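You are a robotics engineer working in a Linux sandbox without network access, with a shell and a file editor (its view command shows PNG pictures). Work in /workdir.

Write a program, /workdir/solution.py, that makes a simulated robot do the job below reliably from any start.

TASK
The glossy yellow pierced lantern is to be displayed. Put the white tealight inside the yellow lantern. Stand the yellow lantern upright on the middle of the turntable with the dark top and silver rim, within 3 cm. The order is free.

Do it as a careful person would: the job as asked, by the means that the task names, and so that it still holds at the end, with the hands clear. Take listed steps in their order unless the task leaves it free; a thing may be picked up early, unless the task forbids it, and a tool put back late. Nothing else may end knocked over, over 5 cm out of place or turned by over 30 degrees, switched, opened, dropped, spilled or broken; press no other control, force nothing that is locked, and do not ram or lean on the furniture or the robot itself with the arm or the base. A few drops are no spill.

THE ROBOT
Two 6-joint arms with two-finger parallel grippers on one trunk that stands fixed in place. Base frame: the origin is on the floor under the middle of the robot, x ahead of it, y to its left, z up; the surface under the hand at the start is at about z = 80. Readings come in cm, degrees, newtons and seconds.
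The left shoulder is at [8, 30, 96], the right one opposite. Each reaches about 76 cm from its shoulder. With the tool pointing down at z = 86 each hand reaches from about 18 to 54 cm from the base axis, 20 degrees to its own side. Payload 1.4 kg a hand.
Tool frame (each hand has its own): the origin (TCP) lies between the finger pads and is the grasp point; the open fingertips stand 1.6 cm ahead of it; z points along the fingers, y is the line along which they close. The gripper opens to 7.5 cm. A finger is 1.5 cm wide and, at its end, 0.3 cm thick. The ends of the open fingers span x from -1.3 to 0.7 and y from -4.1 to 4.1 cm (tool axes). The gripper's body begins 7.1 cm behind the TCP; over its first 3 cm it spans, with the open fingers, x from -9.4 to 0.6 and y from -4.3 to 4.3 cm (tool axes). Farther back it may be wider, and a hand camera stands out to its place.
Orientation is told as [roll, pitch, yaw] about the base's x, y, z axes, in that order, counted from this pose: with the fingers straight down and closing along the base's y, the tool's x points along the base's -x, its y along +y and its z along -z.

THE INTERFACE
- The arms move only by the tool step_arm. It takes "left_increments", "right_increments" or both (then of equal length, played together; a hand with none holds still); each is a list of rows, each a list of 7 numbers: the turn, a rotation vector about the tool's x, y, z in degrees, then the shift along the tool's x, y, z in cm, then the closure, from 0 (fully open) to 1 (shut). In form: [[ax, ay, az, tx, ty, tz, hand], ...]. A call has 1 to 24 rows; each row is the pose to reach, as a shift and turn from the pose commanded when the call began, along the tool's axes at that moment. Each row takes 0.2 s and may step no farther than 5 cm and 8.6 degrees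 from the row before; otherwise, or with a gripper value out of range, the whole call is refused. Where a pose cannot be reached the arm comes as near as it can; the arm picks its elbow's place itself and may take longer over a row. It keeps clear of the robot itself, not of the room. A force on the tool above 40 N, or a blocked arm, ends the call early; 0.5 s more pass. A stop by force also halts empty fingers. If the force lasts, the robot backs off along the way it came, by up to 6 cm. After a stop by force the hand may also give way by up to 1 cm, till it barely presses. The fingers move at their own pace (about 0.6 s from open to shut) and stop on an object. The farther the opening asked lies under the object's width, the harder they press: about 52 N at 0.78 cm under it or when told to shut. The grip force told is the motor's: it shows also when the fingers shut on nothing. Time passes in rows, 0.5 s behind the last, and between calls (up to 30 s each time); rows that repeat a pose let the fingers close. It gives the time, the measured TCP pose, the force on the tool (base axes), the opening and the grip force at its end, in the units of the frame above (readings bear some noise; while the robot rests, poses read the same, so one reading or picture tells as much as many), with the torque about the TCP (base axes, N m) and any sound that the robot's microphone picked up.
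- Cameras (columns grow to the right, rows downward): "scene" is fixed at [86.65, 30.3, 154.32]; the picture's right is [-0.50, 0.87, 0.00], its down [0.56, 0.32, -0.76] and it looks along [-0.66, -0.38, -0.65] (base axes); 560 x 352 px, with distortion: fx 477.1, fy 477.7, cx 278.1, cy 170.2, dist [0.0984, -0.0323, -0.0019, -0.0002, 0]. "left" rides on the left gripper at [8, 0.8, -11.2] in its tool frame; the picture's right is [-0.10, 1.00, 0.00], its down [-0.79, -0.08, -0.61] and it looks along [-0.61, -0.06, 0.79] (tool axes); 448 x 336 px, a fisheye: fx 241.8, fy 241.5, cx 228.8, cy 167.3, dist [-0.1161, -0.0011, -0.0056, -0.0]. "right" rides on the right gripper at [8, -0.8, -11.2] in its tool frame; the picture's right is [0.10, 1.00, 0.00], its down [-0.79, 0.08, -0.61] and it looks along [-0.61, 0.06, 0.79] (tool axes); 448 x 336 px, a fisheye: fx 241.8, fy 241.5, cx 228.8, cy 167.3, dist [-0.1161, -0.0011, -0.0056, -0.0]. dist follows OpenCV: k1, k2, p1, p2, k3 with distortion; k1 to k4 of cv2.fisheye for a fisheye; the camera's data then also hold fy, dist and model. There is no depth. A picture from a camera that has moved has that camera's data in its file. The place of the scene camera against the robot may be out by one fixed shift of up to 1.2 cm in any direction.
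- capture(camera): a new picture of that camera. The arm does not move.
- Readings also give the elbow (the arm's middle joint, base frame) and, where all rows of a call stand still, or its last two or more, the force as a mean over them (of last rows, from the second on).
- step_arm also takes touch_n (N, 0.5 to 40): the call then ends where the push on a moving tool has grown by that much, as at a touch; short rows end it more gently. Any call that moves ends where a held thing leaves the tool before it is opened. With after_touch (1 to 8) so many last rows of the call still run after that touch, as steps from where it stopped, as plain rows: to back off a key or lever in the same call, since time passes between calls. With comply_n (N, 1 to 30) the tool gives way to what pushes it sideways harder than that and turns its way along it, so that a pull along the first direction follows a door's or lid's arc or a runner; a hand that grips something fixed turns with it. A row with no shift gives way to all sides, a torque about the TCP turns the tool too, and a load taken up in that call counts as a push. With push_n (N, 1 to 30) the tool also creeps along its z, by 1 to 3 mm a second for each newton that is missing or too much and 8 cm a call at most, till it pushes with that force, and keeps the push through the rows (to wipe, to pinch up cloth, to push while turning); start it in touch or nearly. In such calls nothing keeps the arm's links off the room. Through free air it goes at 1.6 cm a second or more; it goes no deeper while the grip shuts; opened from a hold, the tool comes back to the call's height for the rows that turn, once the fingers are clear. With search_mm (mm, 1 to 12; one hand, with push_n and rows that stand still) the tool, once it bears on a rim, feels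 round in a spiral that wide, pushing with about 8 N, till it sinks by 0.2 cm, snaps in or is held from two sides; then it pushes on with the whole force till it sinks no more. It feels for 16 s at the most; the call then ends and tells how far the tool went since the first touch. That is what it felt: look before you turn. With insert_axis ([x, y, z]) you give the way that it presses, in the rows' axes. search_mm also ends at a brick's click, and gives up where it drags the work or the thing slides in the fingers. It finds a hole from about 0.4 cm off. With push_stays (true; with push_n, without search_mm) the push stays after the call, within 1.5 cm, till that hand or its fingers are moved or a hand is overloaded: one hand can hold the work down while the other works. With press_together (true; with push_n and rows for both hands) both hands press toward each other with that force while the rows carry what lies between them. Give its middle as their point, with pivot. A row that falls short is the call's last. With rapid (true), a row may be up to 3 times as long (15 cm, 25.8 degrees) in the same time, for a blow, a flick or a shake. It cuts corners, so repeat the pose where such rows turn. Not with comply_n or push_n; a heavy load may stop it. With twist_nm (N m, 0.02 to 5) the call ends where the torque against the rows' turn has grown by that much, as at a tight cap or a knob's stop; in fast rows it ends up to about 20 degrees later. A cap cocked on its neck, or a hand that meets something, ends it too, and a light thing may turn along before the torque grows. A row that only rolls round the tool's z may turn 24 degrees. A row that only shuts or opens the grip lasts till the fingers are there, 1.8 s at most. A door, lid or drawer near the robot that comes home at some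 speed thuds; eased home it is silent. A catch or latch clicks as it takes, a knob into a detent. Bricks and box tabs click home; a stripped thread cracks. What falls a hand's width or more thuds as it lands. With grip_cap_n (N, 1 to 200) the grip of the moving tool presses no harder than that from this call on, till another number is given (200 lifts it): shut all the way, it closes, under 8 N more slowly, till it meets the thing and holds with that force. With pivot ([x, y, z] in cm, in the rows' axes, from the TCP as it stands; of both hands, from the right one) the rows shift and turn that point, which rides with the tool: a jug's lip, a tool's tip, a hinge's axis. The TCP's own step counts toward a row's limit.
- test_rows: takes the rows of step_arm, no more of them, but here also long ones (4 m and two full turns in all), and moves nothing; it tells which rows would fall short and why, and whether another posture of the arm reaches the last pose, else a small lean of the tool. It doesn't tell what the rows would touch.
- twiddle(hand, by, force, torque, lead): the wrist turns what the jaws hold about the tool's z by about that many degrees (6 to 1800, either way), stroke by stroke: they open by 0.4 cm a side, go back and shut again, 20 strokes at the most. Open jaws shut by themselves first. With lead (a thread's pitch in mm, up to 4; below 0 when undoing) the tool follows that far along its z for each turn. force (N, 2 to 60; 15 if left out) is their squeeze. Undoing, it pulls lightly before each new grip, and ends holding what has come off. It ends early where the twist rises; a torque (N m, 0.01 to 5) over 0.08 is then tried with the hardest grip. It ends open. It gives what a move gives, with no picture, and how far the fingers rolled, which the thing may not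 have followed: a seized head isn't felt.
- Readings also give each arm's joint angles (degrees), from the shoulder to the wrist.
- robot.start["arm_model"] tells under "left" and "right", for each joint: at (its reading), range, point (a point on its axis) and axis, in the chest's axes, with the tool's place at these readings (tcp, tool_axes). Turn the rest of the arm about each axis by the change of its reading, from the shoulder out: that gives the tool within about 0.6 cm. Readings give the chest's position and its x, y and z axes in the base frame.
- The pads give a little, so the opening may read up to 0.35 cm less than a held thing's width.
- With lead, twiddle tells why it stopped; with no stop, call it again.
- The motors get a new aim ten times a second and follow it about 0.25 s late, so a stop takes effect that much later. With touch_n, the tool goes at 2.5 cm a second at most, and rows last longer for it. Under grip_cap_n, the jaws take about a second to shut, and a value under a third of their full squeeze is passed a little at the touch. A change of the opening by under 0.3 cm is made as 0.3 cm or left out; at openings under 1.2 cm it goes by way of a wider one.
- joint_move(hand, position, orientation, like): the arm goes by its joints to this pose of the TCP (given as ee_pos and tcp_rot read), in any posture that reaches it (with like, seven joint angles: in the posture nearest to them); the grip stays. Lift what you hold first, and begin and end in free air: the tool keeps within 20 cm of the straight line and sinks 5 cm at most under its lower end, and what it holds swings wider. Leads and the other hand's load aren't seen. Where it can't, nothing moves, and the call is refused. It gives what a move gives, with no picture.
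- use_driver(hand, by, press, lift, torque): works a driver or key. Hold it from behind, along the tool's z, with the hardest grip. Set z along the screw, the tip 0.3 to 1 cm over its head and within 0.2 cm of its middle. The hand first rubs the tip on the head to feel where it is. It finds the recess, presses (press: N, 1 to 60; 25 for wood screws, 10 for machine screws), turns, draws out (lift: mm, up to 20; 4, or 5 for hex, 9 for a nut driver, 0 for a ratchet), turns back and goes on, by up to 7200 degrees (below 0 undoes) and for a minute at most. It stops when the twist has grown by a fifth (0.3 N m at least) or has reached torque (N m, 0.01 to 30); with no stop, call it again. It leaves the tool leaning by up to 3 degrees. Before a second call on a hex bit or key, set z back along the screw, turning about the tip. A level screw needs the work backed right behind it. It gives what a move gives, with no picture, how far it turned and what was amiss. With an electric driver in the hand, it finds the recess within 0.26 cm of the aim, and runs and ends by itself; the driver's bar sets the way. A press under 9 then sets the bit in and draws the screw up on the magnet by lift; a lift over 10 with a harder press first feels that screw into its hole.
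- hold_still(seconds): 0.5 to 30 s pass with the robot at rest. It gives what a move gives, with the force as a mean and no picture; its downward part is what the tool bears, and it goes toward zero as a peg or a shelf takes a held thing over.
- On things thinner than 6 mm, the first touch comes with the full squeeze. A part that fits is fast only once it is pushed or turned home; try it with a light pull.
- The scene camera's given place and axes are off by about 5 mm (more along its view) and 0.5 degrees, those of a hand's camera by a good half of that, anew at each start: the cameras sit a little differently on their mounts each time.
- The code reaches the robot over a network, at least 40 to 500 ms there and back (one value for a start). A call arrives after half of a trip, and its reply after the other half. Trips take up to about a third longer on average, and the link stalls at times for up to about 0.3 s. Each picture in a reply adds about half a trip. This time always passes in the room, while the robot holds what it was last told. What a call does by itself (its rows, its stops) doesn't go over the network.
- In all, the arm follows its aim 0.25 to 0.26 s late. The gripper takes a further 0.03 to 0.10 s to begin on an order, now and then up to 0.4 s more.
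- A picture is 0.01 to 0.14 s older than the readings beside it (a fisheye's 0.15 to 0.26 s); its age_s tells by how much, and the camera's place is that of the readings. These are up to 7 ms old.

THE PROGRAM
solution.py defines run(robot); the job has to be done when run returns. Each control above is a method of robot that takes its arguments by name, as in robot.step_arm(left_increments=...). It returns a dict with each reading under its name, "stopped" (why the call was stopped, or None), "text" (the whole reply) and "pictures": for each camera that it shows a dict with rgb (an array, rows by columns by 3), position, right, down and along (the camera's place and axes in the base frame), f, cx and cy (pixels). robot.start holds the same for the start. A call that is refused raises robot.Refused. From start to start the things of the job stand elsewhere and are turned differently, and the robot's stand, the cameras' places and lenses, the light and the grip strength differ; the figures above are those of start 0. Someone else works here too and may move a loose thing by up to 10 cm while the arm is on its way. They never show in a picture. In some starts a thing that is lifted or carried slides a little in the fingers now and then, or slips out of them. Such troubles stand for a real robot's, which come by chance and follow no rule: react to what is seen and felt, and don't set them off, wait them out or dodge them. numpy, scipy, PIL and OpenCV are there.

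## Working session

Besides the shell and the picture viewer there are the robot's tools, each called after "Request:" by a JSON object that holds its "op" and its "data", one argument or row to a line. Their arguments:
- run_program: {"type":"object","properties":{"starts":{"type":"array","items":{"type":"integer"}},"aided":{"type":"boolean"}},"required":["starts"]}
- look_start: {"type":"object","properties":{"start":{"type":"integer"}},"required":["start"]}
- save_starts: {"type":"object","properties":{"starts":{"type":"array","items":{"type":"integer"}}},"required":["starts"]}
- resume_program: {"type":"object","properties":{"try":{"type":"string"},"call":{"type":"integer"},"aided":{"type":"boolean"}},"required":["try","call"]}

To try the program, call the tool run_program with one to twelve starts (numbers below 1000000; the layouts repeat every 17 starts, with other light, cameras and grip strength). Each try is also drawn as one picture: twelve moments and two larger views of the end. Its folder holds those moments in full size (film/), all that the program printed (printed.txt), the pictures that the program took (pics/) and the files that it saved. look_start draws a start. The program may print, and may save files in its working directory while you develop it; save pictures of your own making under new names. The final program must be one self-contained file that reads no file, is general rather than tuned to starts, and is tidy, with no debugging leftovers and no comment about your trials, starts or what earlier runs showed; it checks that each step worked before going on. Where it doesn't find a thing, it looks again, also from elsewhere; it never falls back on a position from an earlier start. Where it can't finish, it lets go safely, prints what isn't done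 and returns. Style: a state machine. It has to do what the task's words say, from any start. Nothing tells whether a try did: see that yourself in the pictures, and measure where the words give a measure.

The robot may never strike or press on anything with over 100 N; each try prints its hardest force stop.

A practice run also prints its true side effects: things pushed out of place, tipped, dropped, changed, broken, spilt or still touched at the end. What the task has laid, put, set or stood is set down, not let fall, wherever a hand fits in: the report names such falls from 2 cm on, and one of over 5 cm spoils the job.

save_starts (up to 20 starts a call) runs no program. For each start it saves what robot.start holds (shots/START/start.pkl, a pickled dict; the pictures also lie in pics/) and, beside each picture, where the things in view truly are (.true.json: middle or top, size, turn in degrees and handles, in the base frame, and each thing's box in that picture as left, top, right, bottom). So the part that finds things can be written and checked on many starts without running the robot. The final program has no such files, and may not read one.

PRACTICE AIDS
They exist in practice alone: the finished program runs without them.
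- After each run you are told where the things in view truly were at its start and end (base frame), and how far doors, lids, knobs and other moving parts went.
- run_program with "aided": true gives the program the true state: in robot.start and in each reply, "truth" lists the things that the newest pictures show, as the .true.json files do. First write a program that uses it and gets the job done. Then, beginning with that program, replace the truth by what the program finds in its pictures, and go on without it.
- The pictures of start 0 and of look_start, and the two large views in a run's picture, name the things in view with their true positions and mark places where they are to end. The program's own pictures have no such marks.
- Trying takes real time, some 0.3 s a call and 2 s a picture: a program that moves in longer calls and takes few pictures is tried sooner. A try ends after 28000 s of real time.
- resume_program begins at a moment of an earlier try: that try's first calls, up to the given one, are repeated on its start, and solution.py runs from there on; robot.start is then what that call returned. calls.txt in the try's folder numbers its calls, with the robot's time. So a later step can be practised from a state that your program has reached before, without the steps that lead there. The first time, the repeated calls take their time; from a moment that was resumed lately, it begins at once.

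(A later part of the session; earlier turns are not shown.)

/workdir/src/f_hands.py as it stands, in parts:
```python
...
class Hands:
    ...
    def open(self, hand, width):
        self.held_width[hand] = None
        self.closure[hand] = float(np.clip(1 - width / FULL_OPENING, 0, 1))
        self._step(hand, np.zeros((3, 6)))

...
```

Request:
{"op": "run_program", "data": {
  "starts": [2,4,5,6,7,10,12,15],
  "aided": true
}}

```text
start 2: the program ran to its end; ended at 83 s after 54 calls; force stops 0; side effects: none; picture: runs/009_start2/film.png
truly, at the start (base frame, cm): tealight middle [37.3, -31.8, 80.8], turned 168.0 degrees; pierced lantern middle [47.8, -19.4, 84.5], turned 37.0 degrees; top of the turntable top [52.0, 10.0, 92.5], turned -90.0 degrees; turntable platter middle [52.0, 10.0, 91.9], turned to -0.0 degrees (shut 0.0, open 90.0); turntable base middle [52.0, 10.0, 85.1], turned -90.0 degrees; rolling pin middle [63.5, -24.0, 82.8], turned -90.0 degrees; wooden rib middle [68.0, 32.3, 80.3], turned -20.0 degrees; bisque test tile middle [62.0, -52.0, 80.4], turned -90.0 degrees; large ball of soft clay middle [70.0, 16.0, 83.4]; cut-out clay disc middle [73.0, -23.0, 80.9], turned -90.0 degrees; stirring stick middle [40.0, -66.0, 80.2], turned -92.0 degrees; cut-out clay disc middle [75.0, -25.0, 80.9], turned -90.0 degrees; scrap dish middle [75.0, -23.0, 81.8], turned -90.0 degrees; cordless drill middle [70.8, 49.9, 89.3], turned 10.0 degrees; clay board middle [70.5, 10.0, 80.6], turned -88.0 degrees; cut-out clay disc middle [75.0, -21.0, 80.9], turned -90.0 degrees
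truly, at the end (base frame, cm): tealight middle [48.0, -19.3, 81.4], turned -176.0 degrees; pierced lantern middle [47.8, -19.4, 84.5], turned 37.0 degrees; top of the turntable top [52.0, 10.0, 92.5], turned -90.0 degrees; turntable platter middle [52.0, 10.0, 91.9], turned to -0.0 degrees (shut 0.0, open 90.0); turntable base middle [52.0, 10.0, 85.1], turned -90.0 degrees; rolling pin middle [63.5, -24.0, 82.8], turned -90.0 degrees; wooden rib middle [68.0, 32.3, 80.3], turned -20.0 degrees
truly, parts that move: turntable platter turns from 0 (shut) to 90 (open) degrees: -0 at the start, -0 to -0 on the way, -0 at the end; drill direction selector slides from -4 (shut) to 4 (open) mm: 4 at the start, 4 to 4 on the way, 4 at the end; drill trigger slides from 0 (shut) to 8 (open) mm: -0 at the start, -0 to -0 on the way, -0 at the end; drill clutch ring turns from 0 (shut) to 320 (open) degrees: 320.4 at the start, 320.4 to 320.4 on the way, 320.4 at the end
Not done: the lantern is not on the turntable's middle (the things stand where the hands cannot work on them).

start 4: the program ran to its end; ended at 143 s after 101 calls; force stops 0; side effects: none; picture: runs/009_start4/film.png
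truly, at the start (base frame, cm): tealight middle [56.3, -15.7, 80.8], turned 67.0 degrees; pierced lantern middle [45.2, -9.3, 84.5], turned -126.0 degrees; top of the turntable top [52.0, 15.0, 92.5], turned -90.0 degrees; turntable platter middle [52.0, 15.0, 91.9], turned to -0.0 degrees (shut 0.0, open 90.0); rolling pin middle [63.5, -19.0, 82.8], turned -90.0 degrees; turntable base middle [52.0, 15.0, 85.1], turned -90.0 degrees; bisque test tile middle [62.0, -47.0, 80.4], turned -90.0 degrees; stirring stick middle [40.0, -61.0, 80.2], turned -92.0 degrees; liner brush middle [48.3, -61.0, 80.5], turned -89.0 degrees; mop brush middle [45.0, -61.0, 80.5], turned -92.0 degrees; bisque test tile middle [62.0, -57.0, 80.4], turned -90.0 degrees; round brush middle [51.6, -61.0, 80.5], turned -86.0 degrees; pierced leather-hard cup middle [77.0, -35.0, 84.5], turned -50.0 degrees; scrap dish middle [75.0, -18.0, 81.8], turned -90.0 degrees; wooden rib middle [68.0, 37.3, 80.3], turned -20.0 degrees; large ball of soft clay middle [70.0, 21.0, 83.4]
truly, at the end (base frame, cm): tealight middle [46.1, -8.6, 81.4], turned 31.0 degrees; pierced lantern middle [45.2, -9.3, 84.5], turned -127.0 degrees; top of the turntable top [52.0, 15.0, 92.5], turned -90.0 degrees; rolling pin middle [63.5, -19.0, 82.8], turned -90.0 degrees; turntable platter middle [52.0, 15.0, 91.9], turned to -0.0 degrees (shut 0.0, open 90.0); turntable base middle [52.0, 15.0, 85.1], turned -90.0 degrees; scrap dish middle [75.0, -18.0, 81.8], turned -90.0 degrees; small ball of soft clay middle [71.0, 9.5, 83.1]; bisque test tile middle [62.0, -47.0, 80.4], turned -90.0 degrees; stirring stick middle [40.0, -61.0, 80.2], turned -92.0 degrees; pierced leather-hard cup middle [77.0, -35.0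, 84.5], turned -50.0 degrees; clay board middle [70.5, 15.0, 80.6], turned -88.0 degrees; mop brush middle [45.0, -61.0, 80.5], turned -92.0 degrees; liner brush middle [48.3, -61.0, 80.5], turned -89.0 degrees
truly, parts that move: turntable platter turns from 0 (shut) to 90 (open) degrees: -0 at the start, -0 to -0 on the way, -0 at the end
TAKE_LANTERN: the lantern does not stand upright
TAKE_LANTERN: the lantern does not stand upright
TAKE_LANTERN: the lantern does not stand upright
TAKE_LANTERN: the lantern does not stand upright
TAKE_LANTERN: the lantern does not stand upright
TAKE_LANTERN: the lantern does not stand upright
TAKE_LANTERN: the lantern does not stand upright
Not done: the lantern is not on the turntable's middle (the lantern does not stand upright).

start 5: the program ran to its end; ended at 240 s after 161 calls; force stops 0; side effects: none; picture: runs/009_start5/film.png
truly, at the start (base frame, cm): tealight middle [53.9, -20.6, 80.8], turned 91.0 degrees; pierced lantern middle [45.1, -3.3, 84.5], turned -19.0 degrees; top of the turntable top [57.0, 15.0, 92.5], turned -90.0 degrees; turntable platter middle [57.0, 15.0, 91.9], turned to -0.0 degrees (shut 0.0, open 90.0); turntable base middle [57.0, 15.0, 85.1], turned -90.0 degrees; rolling pin middle [68.5, -19.0, 82.8], turned -90.0 degrees; stirring stick middle [45.0, -61.0, 80.2], turned -92.0 degrees; bisque test tile middle [67.0, -47.0, 80.4], turned -90.0 degrees; mop brush middle [50.0, -61.0, 80.5], turned -92.0 degrees; liner brush middle [53.3, -61.0, 80.5], turned -89.0 degrees; round brush middle [56.6, -61.0, 80.5], turned -86.0 degrees; bisque test tile middle [67.0, -57.0, 80.4], turned -90.0 degrees; scrap dish middle [80.0, -18.0, 81.8], turned -90.0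 degrees; pierced leather-hard cup middle [82.0, -35.0, 84.5], turned -50.0 degrees; wooden rib middle [73.0, 37.3, 80.3], turned -20.0 degrees
truly, at the end (base frame, cm): tealight middle [45.9, -7.0, 81.4], turned 119.0 degrees; pierced lantern middle [45.4, -7.5, 84.5], turned -7.0 degrees; top of the turntable top [57.0, 15.0, 92.5], turned -90.0 degrees; turntable platter middle [57.0, 15.0, 91.9], turned to -0.0 degrees (shut 0.0, open 90.0); rolling pin middle [68.5, -19.0, 82.8], turned -90.0 degrees; turntable base middle [57.0, 15.0, 85.1], turned -90.0 degrees; small ball of soft clay middle [76.0, 9.5, 83.1]; scrap dish middle [80.0, -18.0, 81.8], turned -90.0 degrees; stirring stick middle [45.0, -61.0, 80.2], turned -92.0 degrees; clay board middle [75.5, 15.0, 80.6], turned -88.0 degrees
truly, parts that move: turntable platter turns from 0 (shut) to 90 (open) degrees: -0 at the start, -0 to -0 on the way, -0 at the end
Not done: the lantern is not on the turntable's middle (the steps did not work out).

start 6: the program ran to its end; ended at 120 s after 82 calls; force stops 0; side effects: none; picture: runs/009_start6/film.png
truly, at the start (base frame, cm): tealight middle [51.7, -18.6, 80.8], turned -88.0 degrees; pierced lantern middle [43.4, -8.1, 84.5], turned 179.0 degrees; top of the turntable top [52.0, 15.0, 92.5], turned -90.0 degrees; turntable platter middle [52.0, 15.0, 91.9], turned to -0.0 degrees (shut 0.0, open 90.0); turntable base middle [52.0, 15.0, 85.1], turned -90.0 degrees; rolling pin middle [63.5, -19.0, 82.8], turned -90.0 degrees; bisque test tile middle [62.0, -47.0, 80.4], turned -90.0 degrees; stirring stick middle [40.0, -61.0, 80.2], turned -92.0 degrees; liner brush middle [48.3, -61.0, 80.5], turned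 -89.0 degrees; mop brush middle [45.0, -61.0, 80.5], turned -92.0 degrees; bisque test tile middle [62.0, -57.0, 80.4], turned -90.0 degrees; round brush middle [51.6, -61.0, 80.5], turned -86.0 degrees; cut-out clay disc middle [73.0, -18.0, 80.9], turned -90.0 degrees; cut-out clay disc middle [75.0, -20.0, 80.9], turned -90.0 degrees; scrap dish middle [75.0, -18.0, 81.8], turned -90.0 degrees; pierced leather-hard cup middle [77.0, -35.0, 84.5], turned -50.0 degrees
truly, at the end (base frame, cm): tealight middle [52.5, 16.3, 93.9], turned -13.0 degrees; pierced lantern middle [52.1, 15.9, 97.0], turned -136.0 degrees; top of the turntable top [52.0, 15.0, 92.5], turned -94.0 degrees; turntable platter middle [52.0, 15.0, 91.9], turned to -4.2 degrees (shut 0.0, open 90.0); turntable base middle [52.0, 15.0, 85.1], turned -90.0 degrees; stirring stick middle [40.0, -61.0, 80.2], turned -92.0 degrees; rolling pin middle [63.5, -19.0, 82.8], turned -90.0 degrees; bisque test tile middle [62.0, -47.0, 80.4], turned -90.0 degrees; mop brush middle [45.0, -61.0, 80.5], turned -92.0 degrees; liner brush middle [48.3, -61.0, 80.5], turned -89.0 degrees; wooden rib middle [68.0, 37.3, 80.3], turned -20.0 degrees
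truly, parts that move: turntable platter turns from 0 (shut) to 90 (open) degrees: -0 at the start, -4.2 to -0 on the way, -4.2 at the end
TAKE_LANTERN: the lantern does not stand upright

start 7: the program ran to its end; ended at 134 s after 99 calls; force stops 0; side effects: none; picture: runs/009_start7/film.png
truly, at the start (base frame, cm): tealight middle [40.8, -19.2, 80.8], turned 86.0 degrees; pierced lantern middle [44.9, -7.0, 84.5], turned -148.0 degrees; top of the turntable top [52.0, 15.0, 92.5], turned -90.0 degrees; turntable platter middle [52.0, 15.0, 91.9], turned to -0.0 degrees (shut 0.0, open 90.0); turntable base middle [52.0, 15.0, 85.1], turned -90.0 degrees; rolling pin middle [63.5, -19.0, 82.8], turned -90.0 degrees; bisque test tile middle [62.0, -47.0, 80.4], turned -90.0 degrees; stirring stick middle [40.0, -61.0, 80.2], turned -92.0 degrees; liner brush middle [48.3, -61.0, 80.5], turned -89.0 degrees; mop brush middle [45.0, -61.0, 80.5], turned -92.0 degrees; bisque test tile middle [62.0, -57.0, 80.4], turned -90.0 degrees; round brush middle [51.6, -61.0, 80.5], turned -86.0 degrees; cut-out clay disc middle [73.0, -18.0, 80.9], turned -90.0 degrees; cut-out clay disc middle [75.0, -20.0, 80.9], turned -90.0 degrees; pierced leather-hard cup middle [77.0, -35.0, 84.5], turned -50.0 degrees; scrap dish middle [75.0, -18.0, 81.8], turned -90.0 degrees
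truly, at the end (base frame, cm): tealight middle [44.4, -6.6, 81.4], turned 70.0 degrees; pierced lantern middle [44.9, -7.0, 84.5], turned -148.0 degrees; top of the turntable top [52.0, 15.0, 92.5], turned -90.0 degrees; rolling pin middle [63.5, -19.0, 82.8], turned -90.0 degrees; turntable platter middle [52.0, 15.0, 91.9], turned to -0.0 degrees (shut 0.0, open 90.0); turntable base middle [52.0, 15.0, 85.1], turned -90.0 degrees; cut-out clay disc middle [73.0, -18.0, 80.9], turned -90.0 degrees; cut-out clay disc middle [75.0, -16.0, 80.9], turned -90.0 degrees; scrap dish middle [75.0, -18.0, 81.8], turned -90.0 degrees; cut-out clay disc middle [75.0, -20.0, 80.9], turned -90.0 degrees; small ball of soft clay middle [71.0, 9.5, 83.1]; cut-out clay disc middle [77.0, -18.0, 80.9], turned -90.0 degrees; clay board middle [70.5, 15.0, 80.6], turned -88.0 degrees; stirring stick middle [40.0, -61.0, 80.2], turned -92.0 degrees; pierced leather-hard cup middle [77.0, -35.0, 84.5], turned -50.0 degrees; bisque test tile middle [62.0, -47.0, 80.4], turned -90.0 degrees
truly, parts that move: turntable platter turns from 0 (shut) to 90 (open) degrees: -0 at the start, -0 to -0 on the way, -0 at the end
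TAKE_LANTERN: the lantern does not stand upright
TAKE_LANTERN: the lantern does not stand upright
TAKE_LANTERN: the lantern does not stand upright
TAKE_LANTERN: the lantern does not stand upright
TAKE_LANTERN: the lantern does not stand upright
TAKE_LANTERN: the lantern does not stand upright
TAKE_LANTERN: the lantern does not stand upright
Not done: the lantern is not on the turntable's middle (the lantern does not stand upright).

start 10: the program ran to its end; ended at 204 s after 135 calls; force stops 0; side effects: none; picture: runs/009_start10/film.png
truly, at the start (base frame, cm): tealight middle [53.2, -26.3, 80.8], turned 117.0 degrees; pierced lantern middle [44.8, -8.1, 84.5], turned -65.0 degrees; top of the turntable top [52.0, 10.0, 92.5], turned -90.0 degrees; turntable platter middle [52.0, 10.0, 91.9], turned to -0.0 degrees (shut 0.0, open 90.0); turntable base middle [52.0, 10.0, 85.1], turned -90.0 degrees; rolling pin middle [63.5, -24.0, 82.8], turned -90.0 degrees; wooden rib middle [68.0, 32.3, 80.3], turned -20.0 degrees; bisque test tile middle [62.0, -52.0, 80.4], turned -90.0 degrees; large ball of soft clay middle [70.0, 16.0, 83.4]; cut-out clay disc middle [73.0, -23.0, 80.9], turned -90.0 degrees; cut-out clay disc middle [75.0, -25.0, 80.9], turned -90.0 degrees; scrap dish middle [75.0, -23.0, 81.8], turned -90.0 degrees; stirring stick middle [40.0, -66.0, 80.2], turned -92.0 degrees; cut-out clay disc middle [75.0, -21.0, 80.9], turned -90.0 degrees; cordless drill middle [70.8, 49.9, 89.3], turned 10.0 degrees; clay board middle [70.5, 10.0, 80.6], turned -88.0 degrees
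truly, at the end (base frame, cm): tealight middle [40.7, -11.9, 81.4], turned 140.0 degrees; pierced lantern middle [40.4, -12.2, 84.5], turned -34.0 degrees; top of the turntable top [52.0, 10.0, 92.5], turned -90.0 degrees; rolling pin middle [63.5, -24.0, 82.8], turned -90.0 degrees; turntable platter middle [52.0, 10.0, 91.9], turned to -0.0 degrees (shut 0.0, open 90.0); turntable base middle [52.0, 10.0, 85.1], turned -90.0 degrees; cut-out clay disc middle [73.0, -23.0, 80.9], turned -90.0 degrees; cut-out clay disc middle [75.0, -21.0, 80.9], turned -90.0 degrees; scrap dish middle [75.0, -23.0, 81.8], turned -90.0 degrees; cut-out clay disc middle [75.0, -25.0, 80.9], turned -90.0 degrees; small ball of soft clay middle [71.0, 4.5, 83.1]; cut-out clay disc middle [77.0, -23.0, 80.9], turned -90.0 degrees; clay board middle [70.5, 10.0, 80.6], turned -88.0 degrees; stirring stick middle [40.0, -66.0, 80.2], turned -92.0 degrees
truly, parts that move: turntable platter turns from 0 (shut) to 90 (open) degrees: -0 at the start, -0 to -0 on the way, -0 at the end; drill trigger slides from 0 (shut) to 8 (open) mm: -0 at the start, -0 to -0 on the way, -0 at the end; drill clutch ring turns from 0 (shut) to 320 (open) degrees: 320.4 at the start, 320.4 to 320.4 on the way, 320.4 at the end
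TAKE_LANTERN: the lantern does not stand upright
TAKE_LANTERN: the lantern does not stand upright
TAKE_LANTERN: the lantern does not stand upright
TAKE_LANTERN: the lantern does not stand upright
TAKE_LANTERN: the lantern does not stand upright
TAKE_LANTERN: the lantern does not stand upright
TAKE_LANTERN: the lantern does not stand upright
Not done: the lantern is not on the turntable's middle (the lantern does not stand upright).

start 12: the program ran to its end; ended at 354 s after 199 calls; force stops 0; side effects: none; picture: runs/009_start12/film.png
truly, at the start (base frame, cm): tealight middle [54.7, -15.9, 80.8], turned 118.0 degrees; pierced lantern middle [51.5, 1.9, 84.5], turned -65.0 degrees; top of the turntable top [57.0, 20.0, 92.5], turned -90.0 degrees; stirring stick middle [45.0, -56.0, 80.2], turned -92.0 degrees; turntable platter middle [57.0, 20.0, 91.9], turned to -0.0 degrees (shut 0.0, open 90.0); turntable base middle [57.0, 20.0, 85.1], turned -90.0 degrees; bisque test tile middle [67.0, -42.0, 80.4], turned -90.0 degrees; mop brush middle [50.0, -56.0, 80.5], turned -92.0 degrees; liner brush middle [53.3, -56.0, 80.5], turned -89.0 degrees; rolling pin middle [68.5, -14.0, 82.8], turned -90.0 degrees; round brush middle [56.6, -56.0, 80.5], turned -86.0 degrees; bisque test tile middle [67.0, -52.0, 80.4], turned -90.0 degrees; cut-out clay disc middle [78.0, -13.0, 80.9], turned -90.0 degrees; pierced leather-hard cup middle [82.0, -30.0, 84.5], turned -50.0 degrees; scrap dish middle [80.0, -13.0, 81.8], turned -90.0 degrees; wooden rib middle [73.0, 42.3, 80.3], turned -20.0 degrees
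truly, at the end (base frame, cm): tealight middle [44.8, 0.0, 81.4], turned 138.0 degrees; pierced lantern middle [44.4, -0.3, 84.5], turned -83.0 degrees; top of the turntable top [57.0, 20.0, 92.5], turned -90.0 degrees; turntable platter middle [57.0, 20.0, 91.9], turned to -0.0 degrees (shut 0.0, open 90.0); rolling pin middle [68.5, -14.0, 82.8], turned -90.0 degrees; turntable base middle [57.0, 20.0, 85.1], turned -90.0 degrees; cut-out clay disc middle [78.0, -13.0, 80.9], turned -90.0 degrees; cut-out clay disc middle [80.0, -11.0, 80.9], turned -90.0 degrees; scrap dish middle [80.0, -13.0, 81.8], turned -90.0 degrees; small ball of soft clay middle [76.0, 14.5, 83.1]; stirring stick middle [45.0, -56.0, 80.2], turned -92.0 degrees; clay board middle [75.5, 20.0, 80.6], turned -88.0 degrees; mop brush middle [50.0, -56.0, 80.5], turned -92.0 degrees; liner brush middle [53.3, -56.0, 80.5], turned -89.0 degrees
truly, parts that move: turntable platter turns from 0 (shut) to 90 (open) degrees: -0 at the start, -0 to -0 on the way, -0 at the end
TAKE_LANTERN: the lantern does not stand upright
TAKE_LANTERN: the lantern does not stand upright
TAKE_LANTERN: the lantern does not stand upright
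TAKE_LANTERN: the lantern does not stand upright
TAKE_LANTERN: the lantern does not stand upright
TAKE_LANTERN: the lantern does not stand upright
TAKE_LANTERN: the lantern does not stand upright
Not done: the lantern is not on the turntable's middle (the lantern does not stand upright).

start 15: the program ran to its end; ended at 141 s after 102 calls; force stops 0; side effects: none; picture: runs/009_start15/film.png
truly, at the start (base frame, cm): tealight middle [44.6, -35.8, 80.8], turned 113.0 degrees; pierced lantern middle [41.3, -6.4, 84.5], turned -167.0 degrees; top of the turntable top [47.0, 15.0, 92.5], turned -90.0 degrees; rolling pin middle [58.5, -19.0, 82.8], turned -90.0 degrees; bisque test tile middle [57.0, -47.0, 80.4], turned -90.0 degrees; wooden rib middle [63.0, 37.3, 80.3], turned -20.0 degrees; turntable platter middle [47.0, 15.0, 91.9], turned to -0.0 degrees (shut 0.0, open 90.0); turntable base middle [47.0, 15.0, 85.1], turned -90.0 degrees; cordless drill middle [65.8, 54.9, 89.3], turned 10.0 degrees; stirring stick middle [35.0, -61.0, 80.2], turned -92.0 degrees; pierced leather-hard cup middle [72.0, -35.0, 84.5], turned -50.0 degrees; bisque test tile middle [57.0, -57.0, 80.4], turned -90.0 degrees; scrap dish middle [70.0, -18.0, 81.8], turned -90.0 degrees; liner brush middle [43.3, -61.0, 80.5], turned -89.0 degrees; large ball of soft clay middle [65.0, 21.0, 83.4]; mop brush middle [40.0, -61.0, 80.5], turned -92.0 degrees
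truly, at the end (base frame, cm): tealight middle [46.7, 16.5, 93.9], turned -159.0 degrees; pierced lantern middle [46.5, 15.8, 97.0], turned -144.0 degrees; top of the turntable top [47.0, 15.0, 92.5], turned -88.0 degrees; turntable platter middle [47.0, 15.0, 91.9], turned to 1.8 degrees (shut 0.0, open 90.0); turntable base middle [47.0, 15.0, 85.1], turned -90.0 degrees; rolling pin middle [58.5, -19.0, 82.8], turned -90.0 degrees; bisque test tile middle [57.0, -47.0, 80.4], turned -90.0 degrees; wooden rib middle [63.0, 37.3, 80.3], turned -20.0 degrees; stirring stick middle [35.0, -61.0, 80.2], turned -92.0 degrees; mop brush middle [40.0, -61.0, 80.5], turned -92.0 degrees; liner brush middle [43.3, -61.0, 80.5], turned -89.0 degrees; clay board middle [65.5, 15.0, 80.6], turned -88.0 degrees; round brush middle [46.6, -61.0, 80.5], turned -86.0 degrees; bisque test tile middle [57.0, -57.0, 80.4], turned -90.0 degrees; small ball of soft clay middle [66.0, 9.5, 83.1]
truly, parts that move: turntable platter turns from 0 (shut) to 90 (open) degrees: -0 at the start, -0 to 1.9 on the way, 1.8 at the end; drill clutch ring turns from 0 (shut) to 320 (open) degrees: 320.4 at the start, 320.4 to 320.4 on the way, 320.4 at the end; drill chuck with its bit turns from 0 (shut) to 90 (open) degrees: 0 at the start, 0 to 0 on the way, 0 at the end; wheel speed dial turns from 0 (shut) to 240 (open) degrees: 0 at the start, 0 to 0 on the way, 0 at the end
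```

```bash
cd /workdir && cat > summ.py <<'E'
import sys, glob, re
for d in sorted(glob.glob(f'runs/{sys.argv[1]}_*'), key=lambda s:int(s.split('start')[1])):
    out=[]; 
    for l in open(d+'/dev.txt'):
        if l.startswith('== plan'): p=l.split(); out.append(f"[{p[3][0]}{p[5]} room{p[11]}]")
        elif l.startswith('== in_hand'): out.append(l.split()[3])
        elif l.startswith('== pale'): out.append('pale'+'/'.join(f'{float(x):.0f}' for x in re.findall(r'[\d.]+',l)))
        elif l.startswith('== EXC'): out.append('!!'+l[7:70].strip())
        elif l.startswith('=='):
            n=l.split()[1]
            if n!='CHOOSE': out.append(''.join(w[:2 if i==0 else 1] for i,w in enumerate(n.split('_'))))
        elif 'out of reach' in l: out.append('OOR')
    print(d[5:], ' '.join(out))
E
python3 summ.py 009
```

```text
009_start2 SU [r20 room4.7] TAT PUT CHT pale14/27 SU [r50 room-6.2] GIU RE
009_start4 SU [r32 room2.5] TAT PUT CHT pale12/28 SU [l45 room2.9] TAL !!Mishap('the lantern does not stand upright') RE SU [l45 room2.9] TAL !!Mishap('the lantern does not stand upright') RE SU [l45 room2.9] TAL !!Mishap('the lantern does not stand upright') RE SU [l45 room2.9] TAL !!Mishap('the lantern does not stand upright') RE SU [l45 room2.9] TAL !!Mishap('the lantern does not stand upright') RE SU [l45 room2.9] TAL !!Mishap('the lantern does not stand upright') RE SU [l45 room2.9] TAL !!Mishap('the lantern does not stand upright') GIU RE
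009_start5 SU [r24 room3.4] TAT PUT CHT pale12/22 SU [r20 room3.2] TAL 0.61 SHL 0.02 0.03 SU [l40 room3.3] TAL SU [l40 room3.1] TAL SU [l40 room3.0] TAL SU [l40 room3.1] TAL SU [l40 room3.2] TAL SU [l40 room3.2] TAL SU [l40 room3.0] TAL SU [l40 room3.1] TAL SU [l40 room3.1] TAL SU [l40 room3.1] TAL SU [l40 room3.0] TAL SU [l40 room3.0] TAL SU [l40 room3.0] TAL SU [l40 room3.1] TAL GIU RE
009_start6 SU [r20 room2.8] TAT SU [r20 room3.7] TAT PUT CHT pale13/28 SU [l40 room3.2] TAL !!Mishap('the lantern does not stand upright') RE SU [l40 room3.0] TAL 0.49 LIL 0.29 0.03 PUL 0.09 CHL
009_start7 SU [r20 room3.1] TAT PUT CHT pale12/28 SU [l45 room2.5] TAL !!Mishap('the lantern does not stand upright') RE SU [l45 room2.4] TAL !!Mishap('the lantern does not stand upright') RE SU [l45 room2.4] TAL !!Mishap('the lantern does not stand upright') RE SU [l45 room2.4] TAL !!Mishap('the lantern does not stand upright') RE SU [l45 room2.4] TAL !!Mishap('the lantern does not stand upright') RE SU [l45 room2.4] TAL !!Mishap('the lantern does not stand upright') RE SU [l45 room2.4] TAL !!Mishap('the lantern does not stand upright') GIU RE
009_start10 SU [r20 room3.0] TAL 0.51 SHL 0.05 0.09 SU [r20 room4.0] TAT PUT CHT pale12/28 SU [l45 room2.9] TAL !!Mishap('the lantern does not stand upright') RE SU [l45 room2.8] TAL !!Mishap('the lantern does not stand upright') RE SU [l45 room2.8] TAL !!Mishap('the lantern does not stand upright') RE SU [l45 room2.8] TAL SU [l45 room2.8] TAL !!Mishap('the lantern does not stand upright') RE SU [l45 room2.8] TAL !!Mishap('the lantern does not stand upright') RE SU [l45 room2.8] TAL !!Mishap('the lantern does not stand upright') RE SU [l45 room2.8] TAL !!Mishap('the lantern does not stand upright') GIU RE
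009_start12 SU [l40 room3.2] TAL SU [l35 room3.1] TAL SU [l30 room2.8] TAL SU [l30 room2.8] TAL SU [l30 room3.0] TAL 1.00 SHL 0.08 0.06 SU [l20 room3.0] TAL 0.75 SHL 0.01 0.07 SU [r24 room3.6] TAT PUT CHT pale12/22 SU [l45 room2.9] TAL SU [l40 room3.0] TAL !!Mishap('the lantern does not stand upright') RE SU [l40 room3.0] TAL !!Mishap('the lantern does not stand upright') RE SU [l45 room3.0] TAL SU [l45 room3.1] TAL !!Mishap('the lantern does not stand upright') RE SU [l45 room3.1] TAL !!Mishap('the lantern does not stand upright') RE SU [l45 room3.1] TAL !!Mishap('the lantern does not stand upright') RE SU [l45 room3.1] TAL !!Mishap('the lantern does not stand upright') RE SU [l45 room3.1] TAL !!Mishap('the lantern does not stand upright') GIU RE
009_start15 SU [r20 room3.1] TAT SU [r20 room3.0] TAT PUT CHT pale13/28 SU [l20 room4.2] TAL 0.73 SHL 0.28 0.09 SU [l20 room3.3] TAL 0.52 LIL 0.03 0.05 PUL 0.15 CHL
```

```bash
cd /workdir && ls && wc -l src/*.py && cat build.sh && cat src/a_geometry.py
```

```text
__pycache__
ba.py
base.py
build.sh
cal.py
cal2.py
data.py
dev.py
devjob.py
devrec.py
dv.py
exp1.py
exp2.py
exp3.py
explib.py
fing.py
geo.py
my
old
ov.py
pics
runs
shots
solution.py
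src
start0
summ.py
t2.py
t3.py
t_plan.py
t_scene.py
vis.py
zoom.py
  107 src/a_geometry.py
  333 src/b_vision.py
  119 src/c_world.py
   50 src/d_arm.py
  171 src/e_plan.py
  104 src/f_hands.py
  348 src/g_job.py
 1232 total
#!/bin/sh
cd /workdir
if [ "$1" = final ]; then cat src/[a-z]_*.py > solution.py; else cat src/[a-z]_*.py devrec.py devjob.py > solution.py; fi
python3 -m py_compile solution.py && wc -l solution.py
"""Put the white tealight into the yellow lantern and stand the lantern on the turntable.

Lengths are in cm, angles in degrees, places in the robot's base frame.
"""
import copy
from collections import Counter
from dataclasses import dataclass
from enum import Enum, auto

import cv2
import numpy as np
from scipy.spatial import ConvexHull
from scipy.spatial.transform import Rotation

HANDS = ("right", "left")
UP = np.array([0.0, 0.0, 1.0])
TABLE_Z = 80.0

# The things, as (radius, height above the foot) profiles.
LANTERN_PROFILE = [(3.2, 0.0), (3.9, 0.5), (4.4, 1.2), (4.8, 2.0), (4.95, 3.0), (5.03, 4.5),
                   (5.0, 6.0), (4.98, 7.5), (4.95, 8.7), (4.83, 8.93)]
LANTERN_R, LANTERN_H, MOUTH_R, LANTERN_FLOOR, WALL_SLOPE = 5.1, 8.9, 4.3, 0.6, 4.0
TEALIGHT_R, TEALIGHT_H, WAX_R, WAX_H = 1.9, 1.6, 1.76, 1.5
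PLATTER_PROFILE = [(14.4, 12.5), (15.0, 11.3)]
PLATTER_R, PLATTER_H = 15.0, 12.5

# One finger in tool axes, y counted from its pad: outer edge, tip, far edge of the pad.
FINGER_OUTLINE = np.array([[0.65, 2.31, -4.9], [0.65, 1.51, -3.0], [0.65, 0.7, -1.0], [0.65, 0.5, 0.3],
                           [0.65, 0.28, 1.5], [0.65, 0.0, 1.6], [-0.32, 0.0, 1.5], [-1.47, 0.0, 0.3],
                           [-2.53, 0.0, -1.3], [-3.94, 0.0, -3.5]])
FINGER_ROOT = np.array([[0.7, 2.4, -5.0], [0.7, 2.4, -7.0], [0.7, 0.0, -7.0], [-6.5, 0.0, -6.0],
                        [-6.5, 2.4, -7.0], [0.65, 0.7, -1.0], [-2.53, 0.0, -1.3]])
FULL_OPENING = 7.5


# ---------------------------------------------------------------- geometry

def turn(rotvec):
    return Rotation.from_rotvec(rotvec, degrees=True).as_matrix()


def turn_between(a, b):
    """The rotation vector that takes the axes a to the axes b, along the axes a."""
    return Rotation.from_matrix(a.T @ b).as_rotvec(degrees=True)


def unit(v):
    return v / (np.linalg.norm(v, axis=-1, keepdims=True) + 1e-12)


def level(azimuth):
    angle = np.radians(azimuth)
    return np.stack([np.cos(angle), np.sin(angle), np.zeros_like(angle)], -1)


def dot(a, b):
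    return (a * b).sum(-1)


def gap(a, b):
    """The distance between two places, seen from above."""
    return np.linalg.norm((np.asarray(a) - b)[..., :2], axis=-1)


def ring(radius, height, count=90):
    angle = np.arange(count) * 2 * np.pi / count
    return np.stack([radius * np.cos(angle), radius * np.sin(angle), np.full(count, float(height))], -1)


def solid(profile):
    return np.concatenate([ring(r, h) for r, h in profile])


def tool_axes(roll, pitch, yaw):
    return Rotation.from_euler("xyz", [roll, pitch, yaw], degrees=True).as_matrix() @ np.diag([-1.0, 1.0, -1.0])


@dataclass
class Pose:
    p: np.ndarray
    R: np.ndarray

    def __matmul__(self, other):
        return Pose(self.p + self.R @ other.p, self.R @ other.R)

    def inverse(self):
        return Pose(-self.R.T @ self.p, self.R.T)

    def carry(self, points):
        return self.p + np.asarray(points) @ self.R.T

    def shifted(self, shift):
        return Pose(self.p + shift, self.R)

    def toward(self, other, part):
        return Pose(self.p + part * (other.p - self.p), self.R @ turn(part * turn_between(self.R, other.R)))


def read_pose(reply, hand):
    return Pose(np.array(reply[hand + "_ee_pos"], float), tool_axes(*reply[hand + "_tcp_rot"]))


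def both_fingers(points, opening):
    """The points of one finger, mirrored to the two fingers at this opening."""
    return [(points + [0, opening / 2, 0]) * [1, side, 1] for side in (1, -1)]
```

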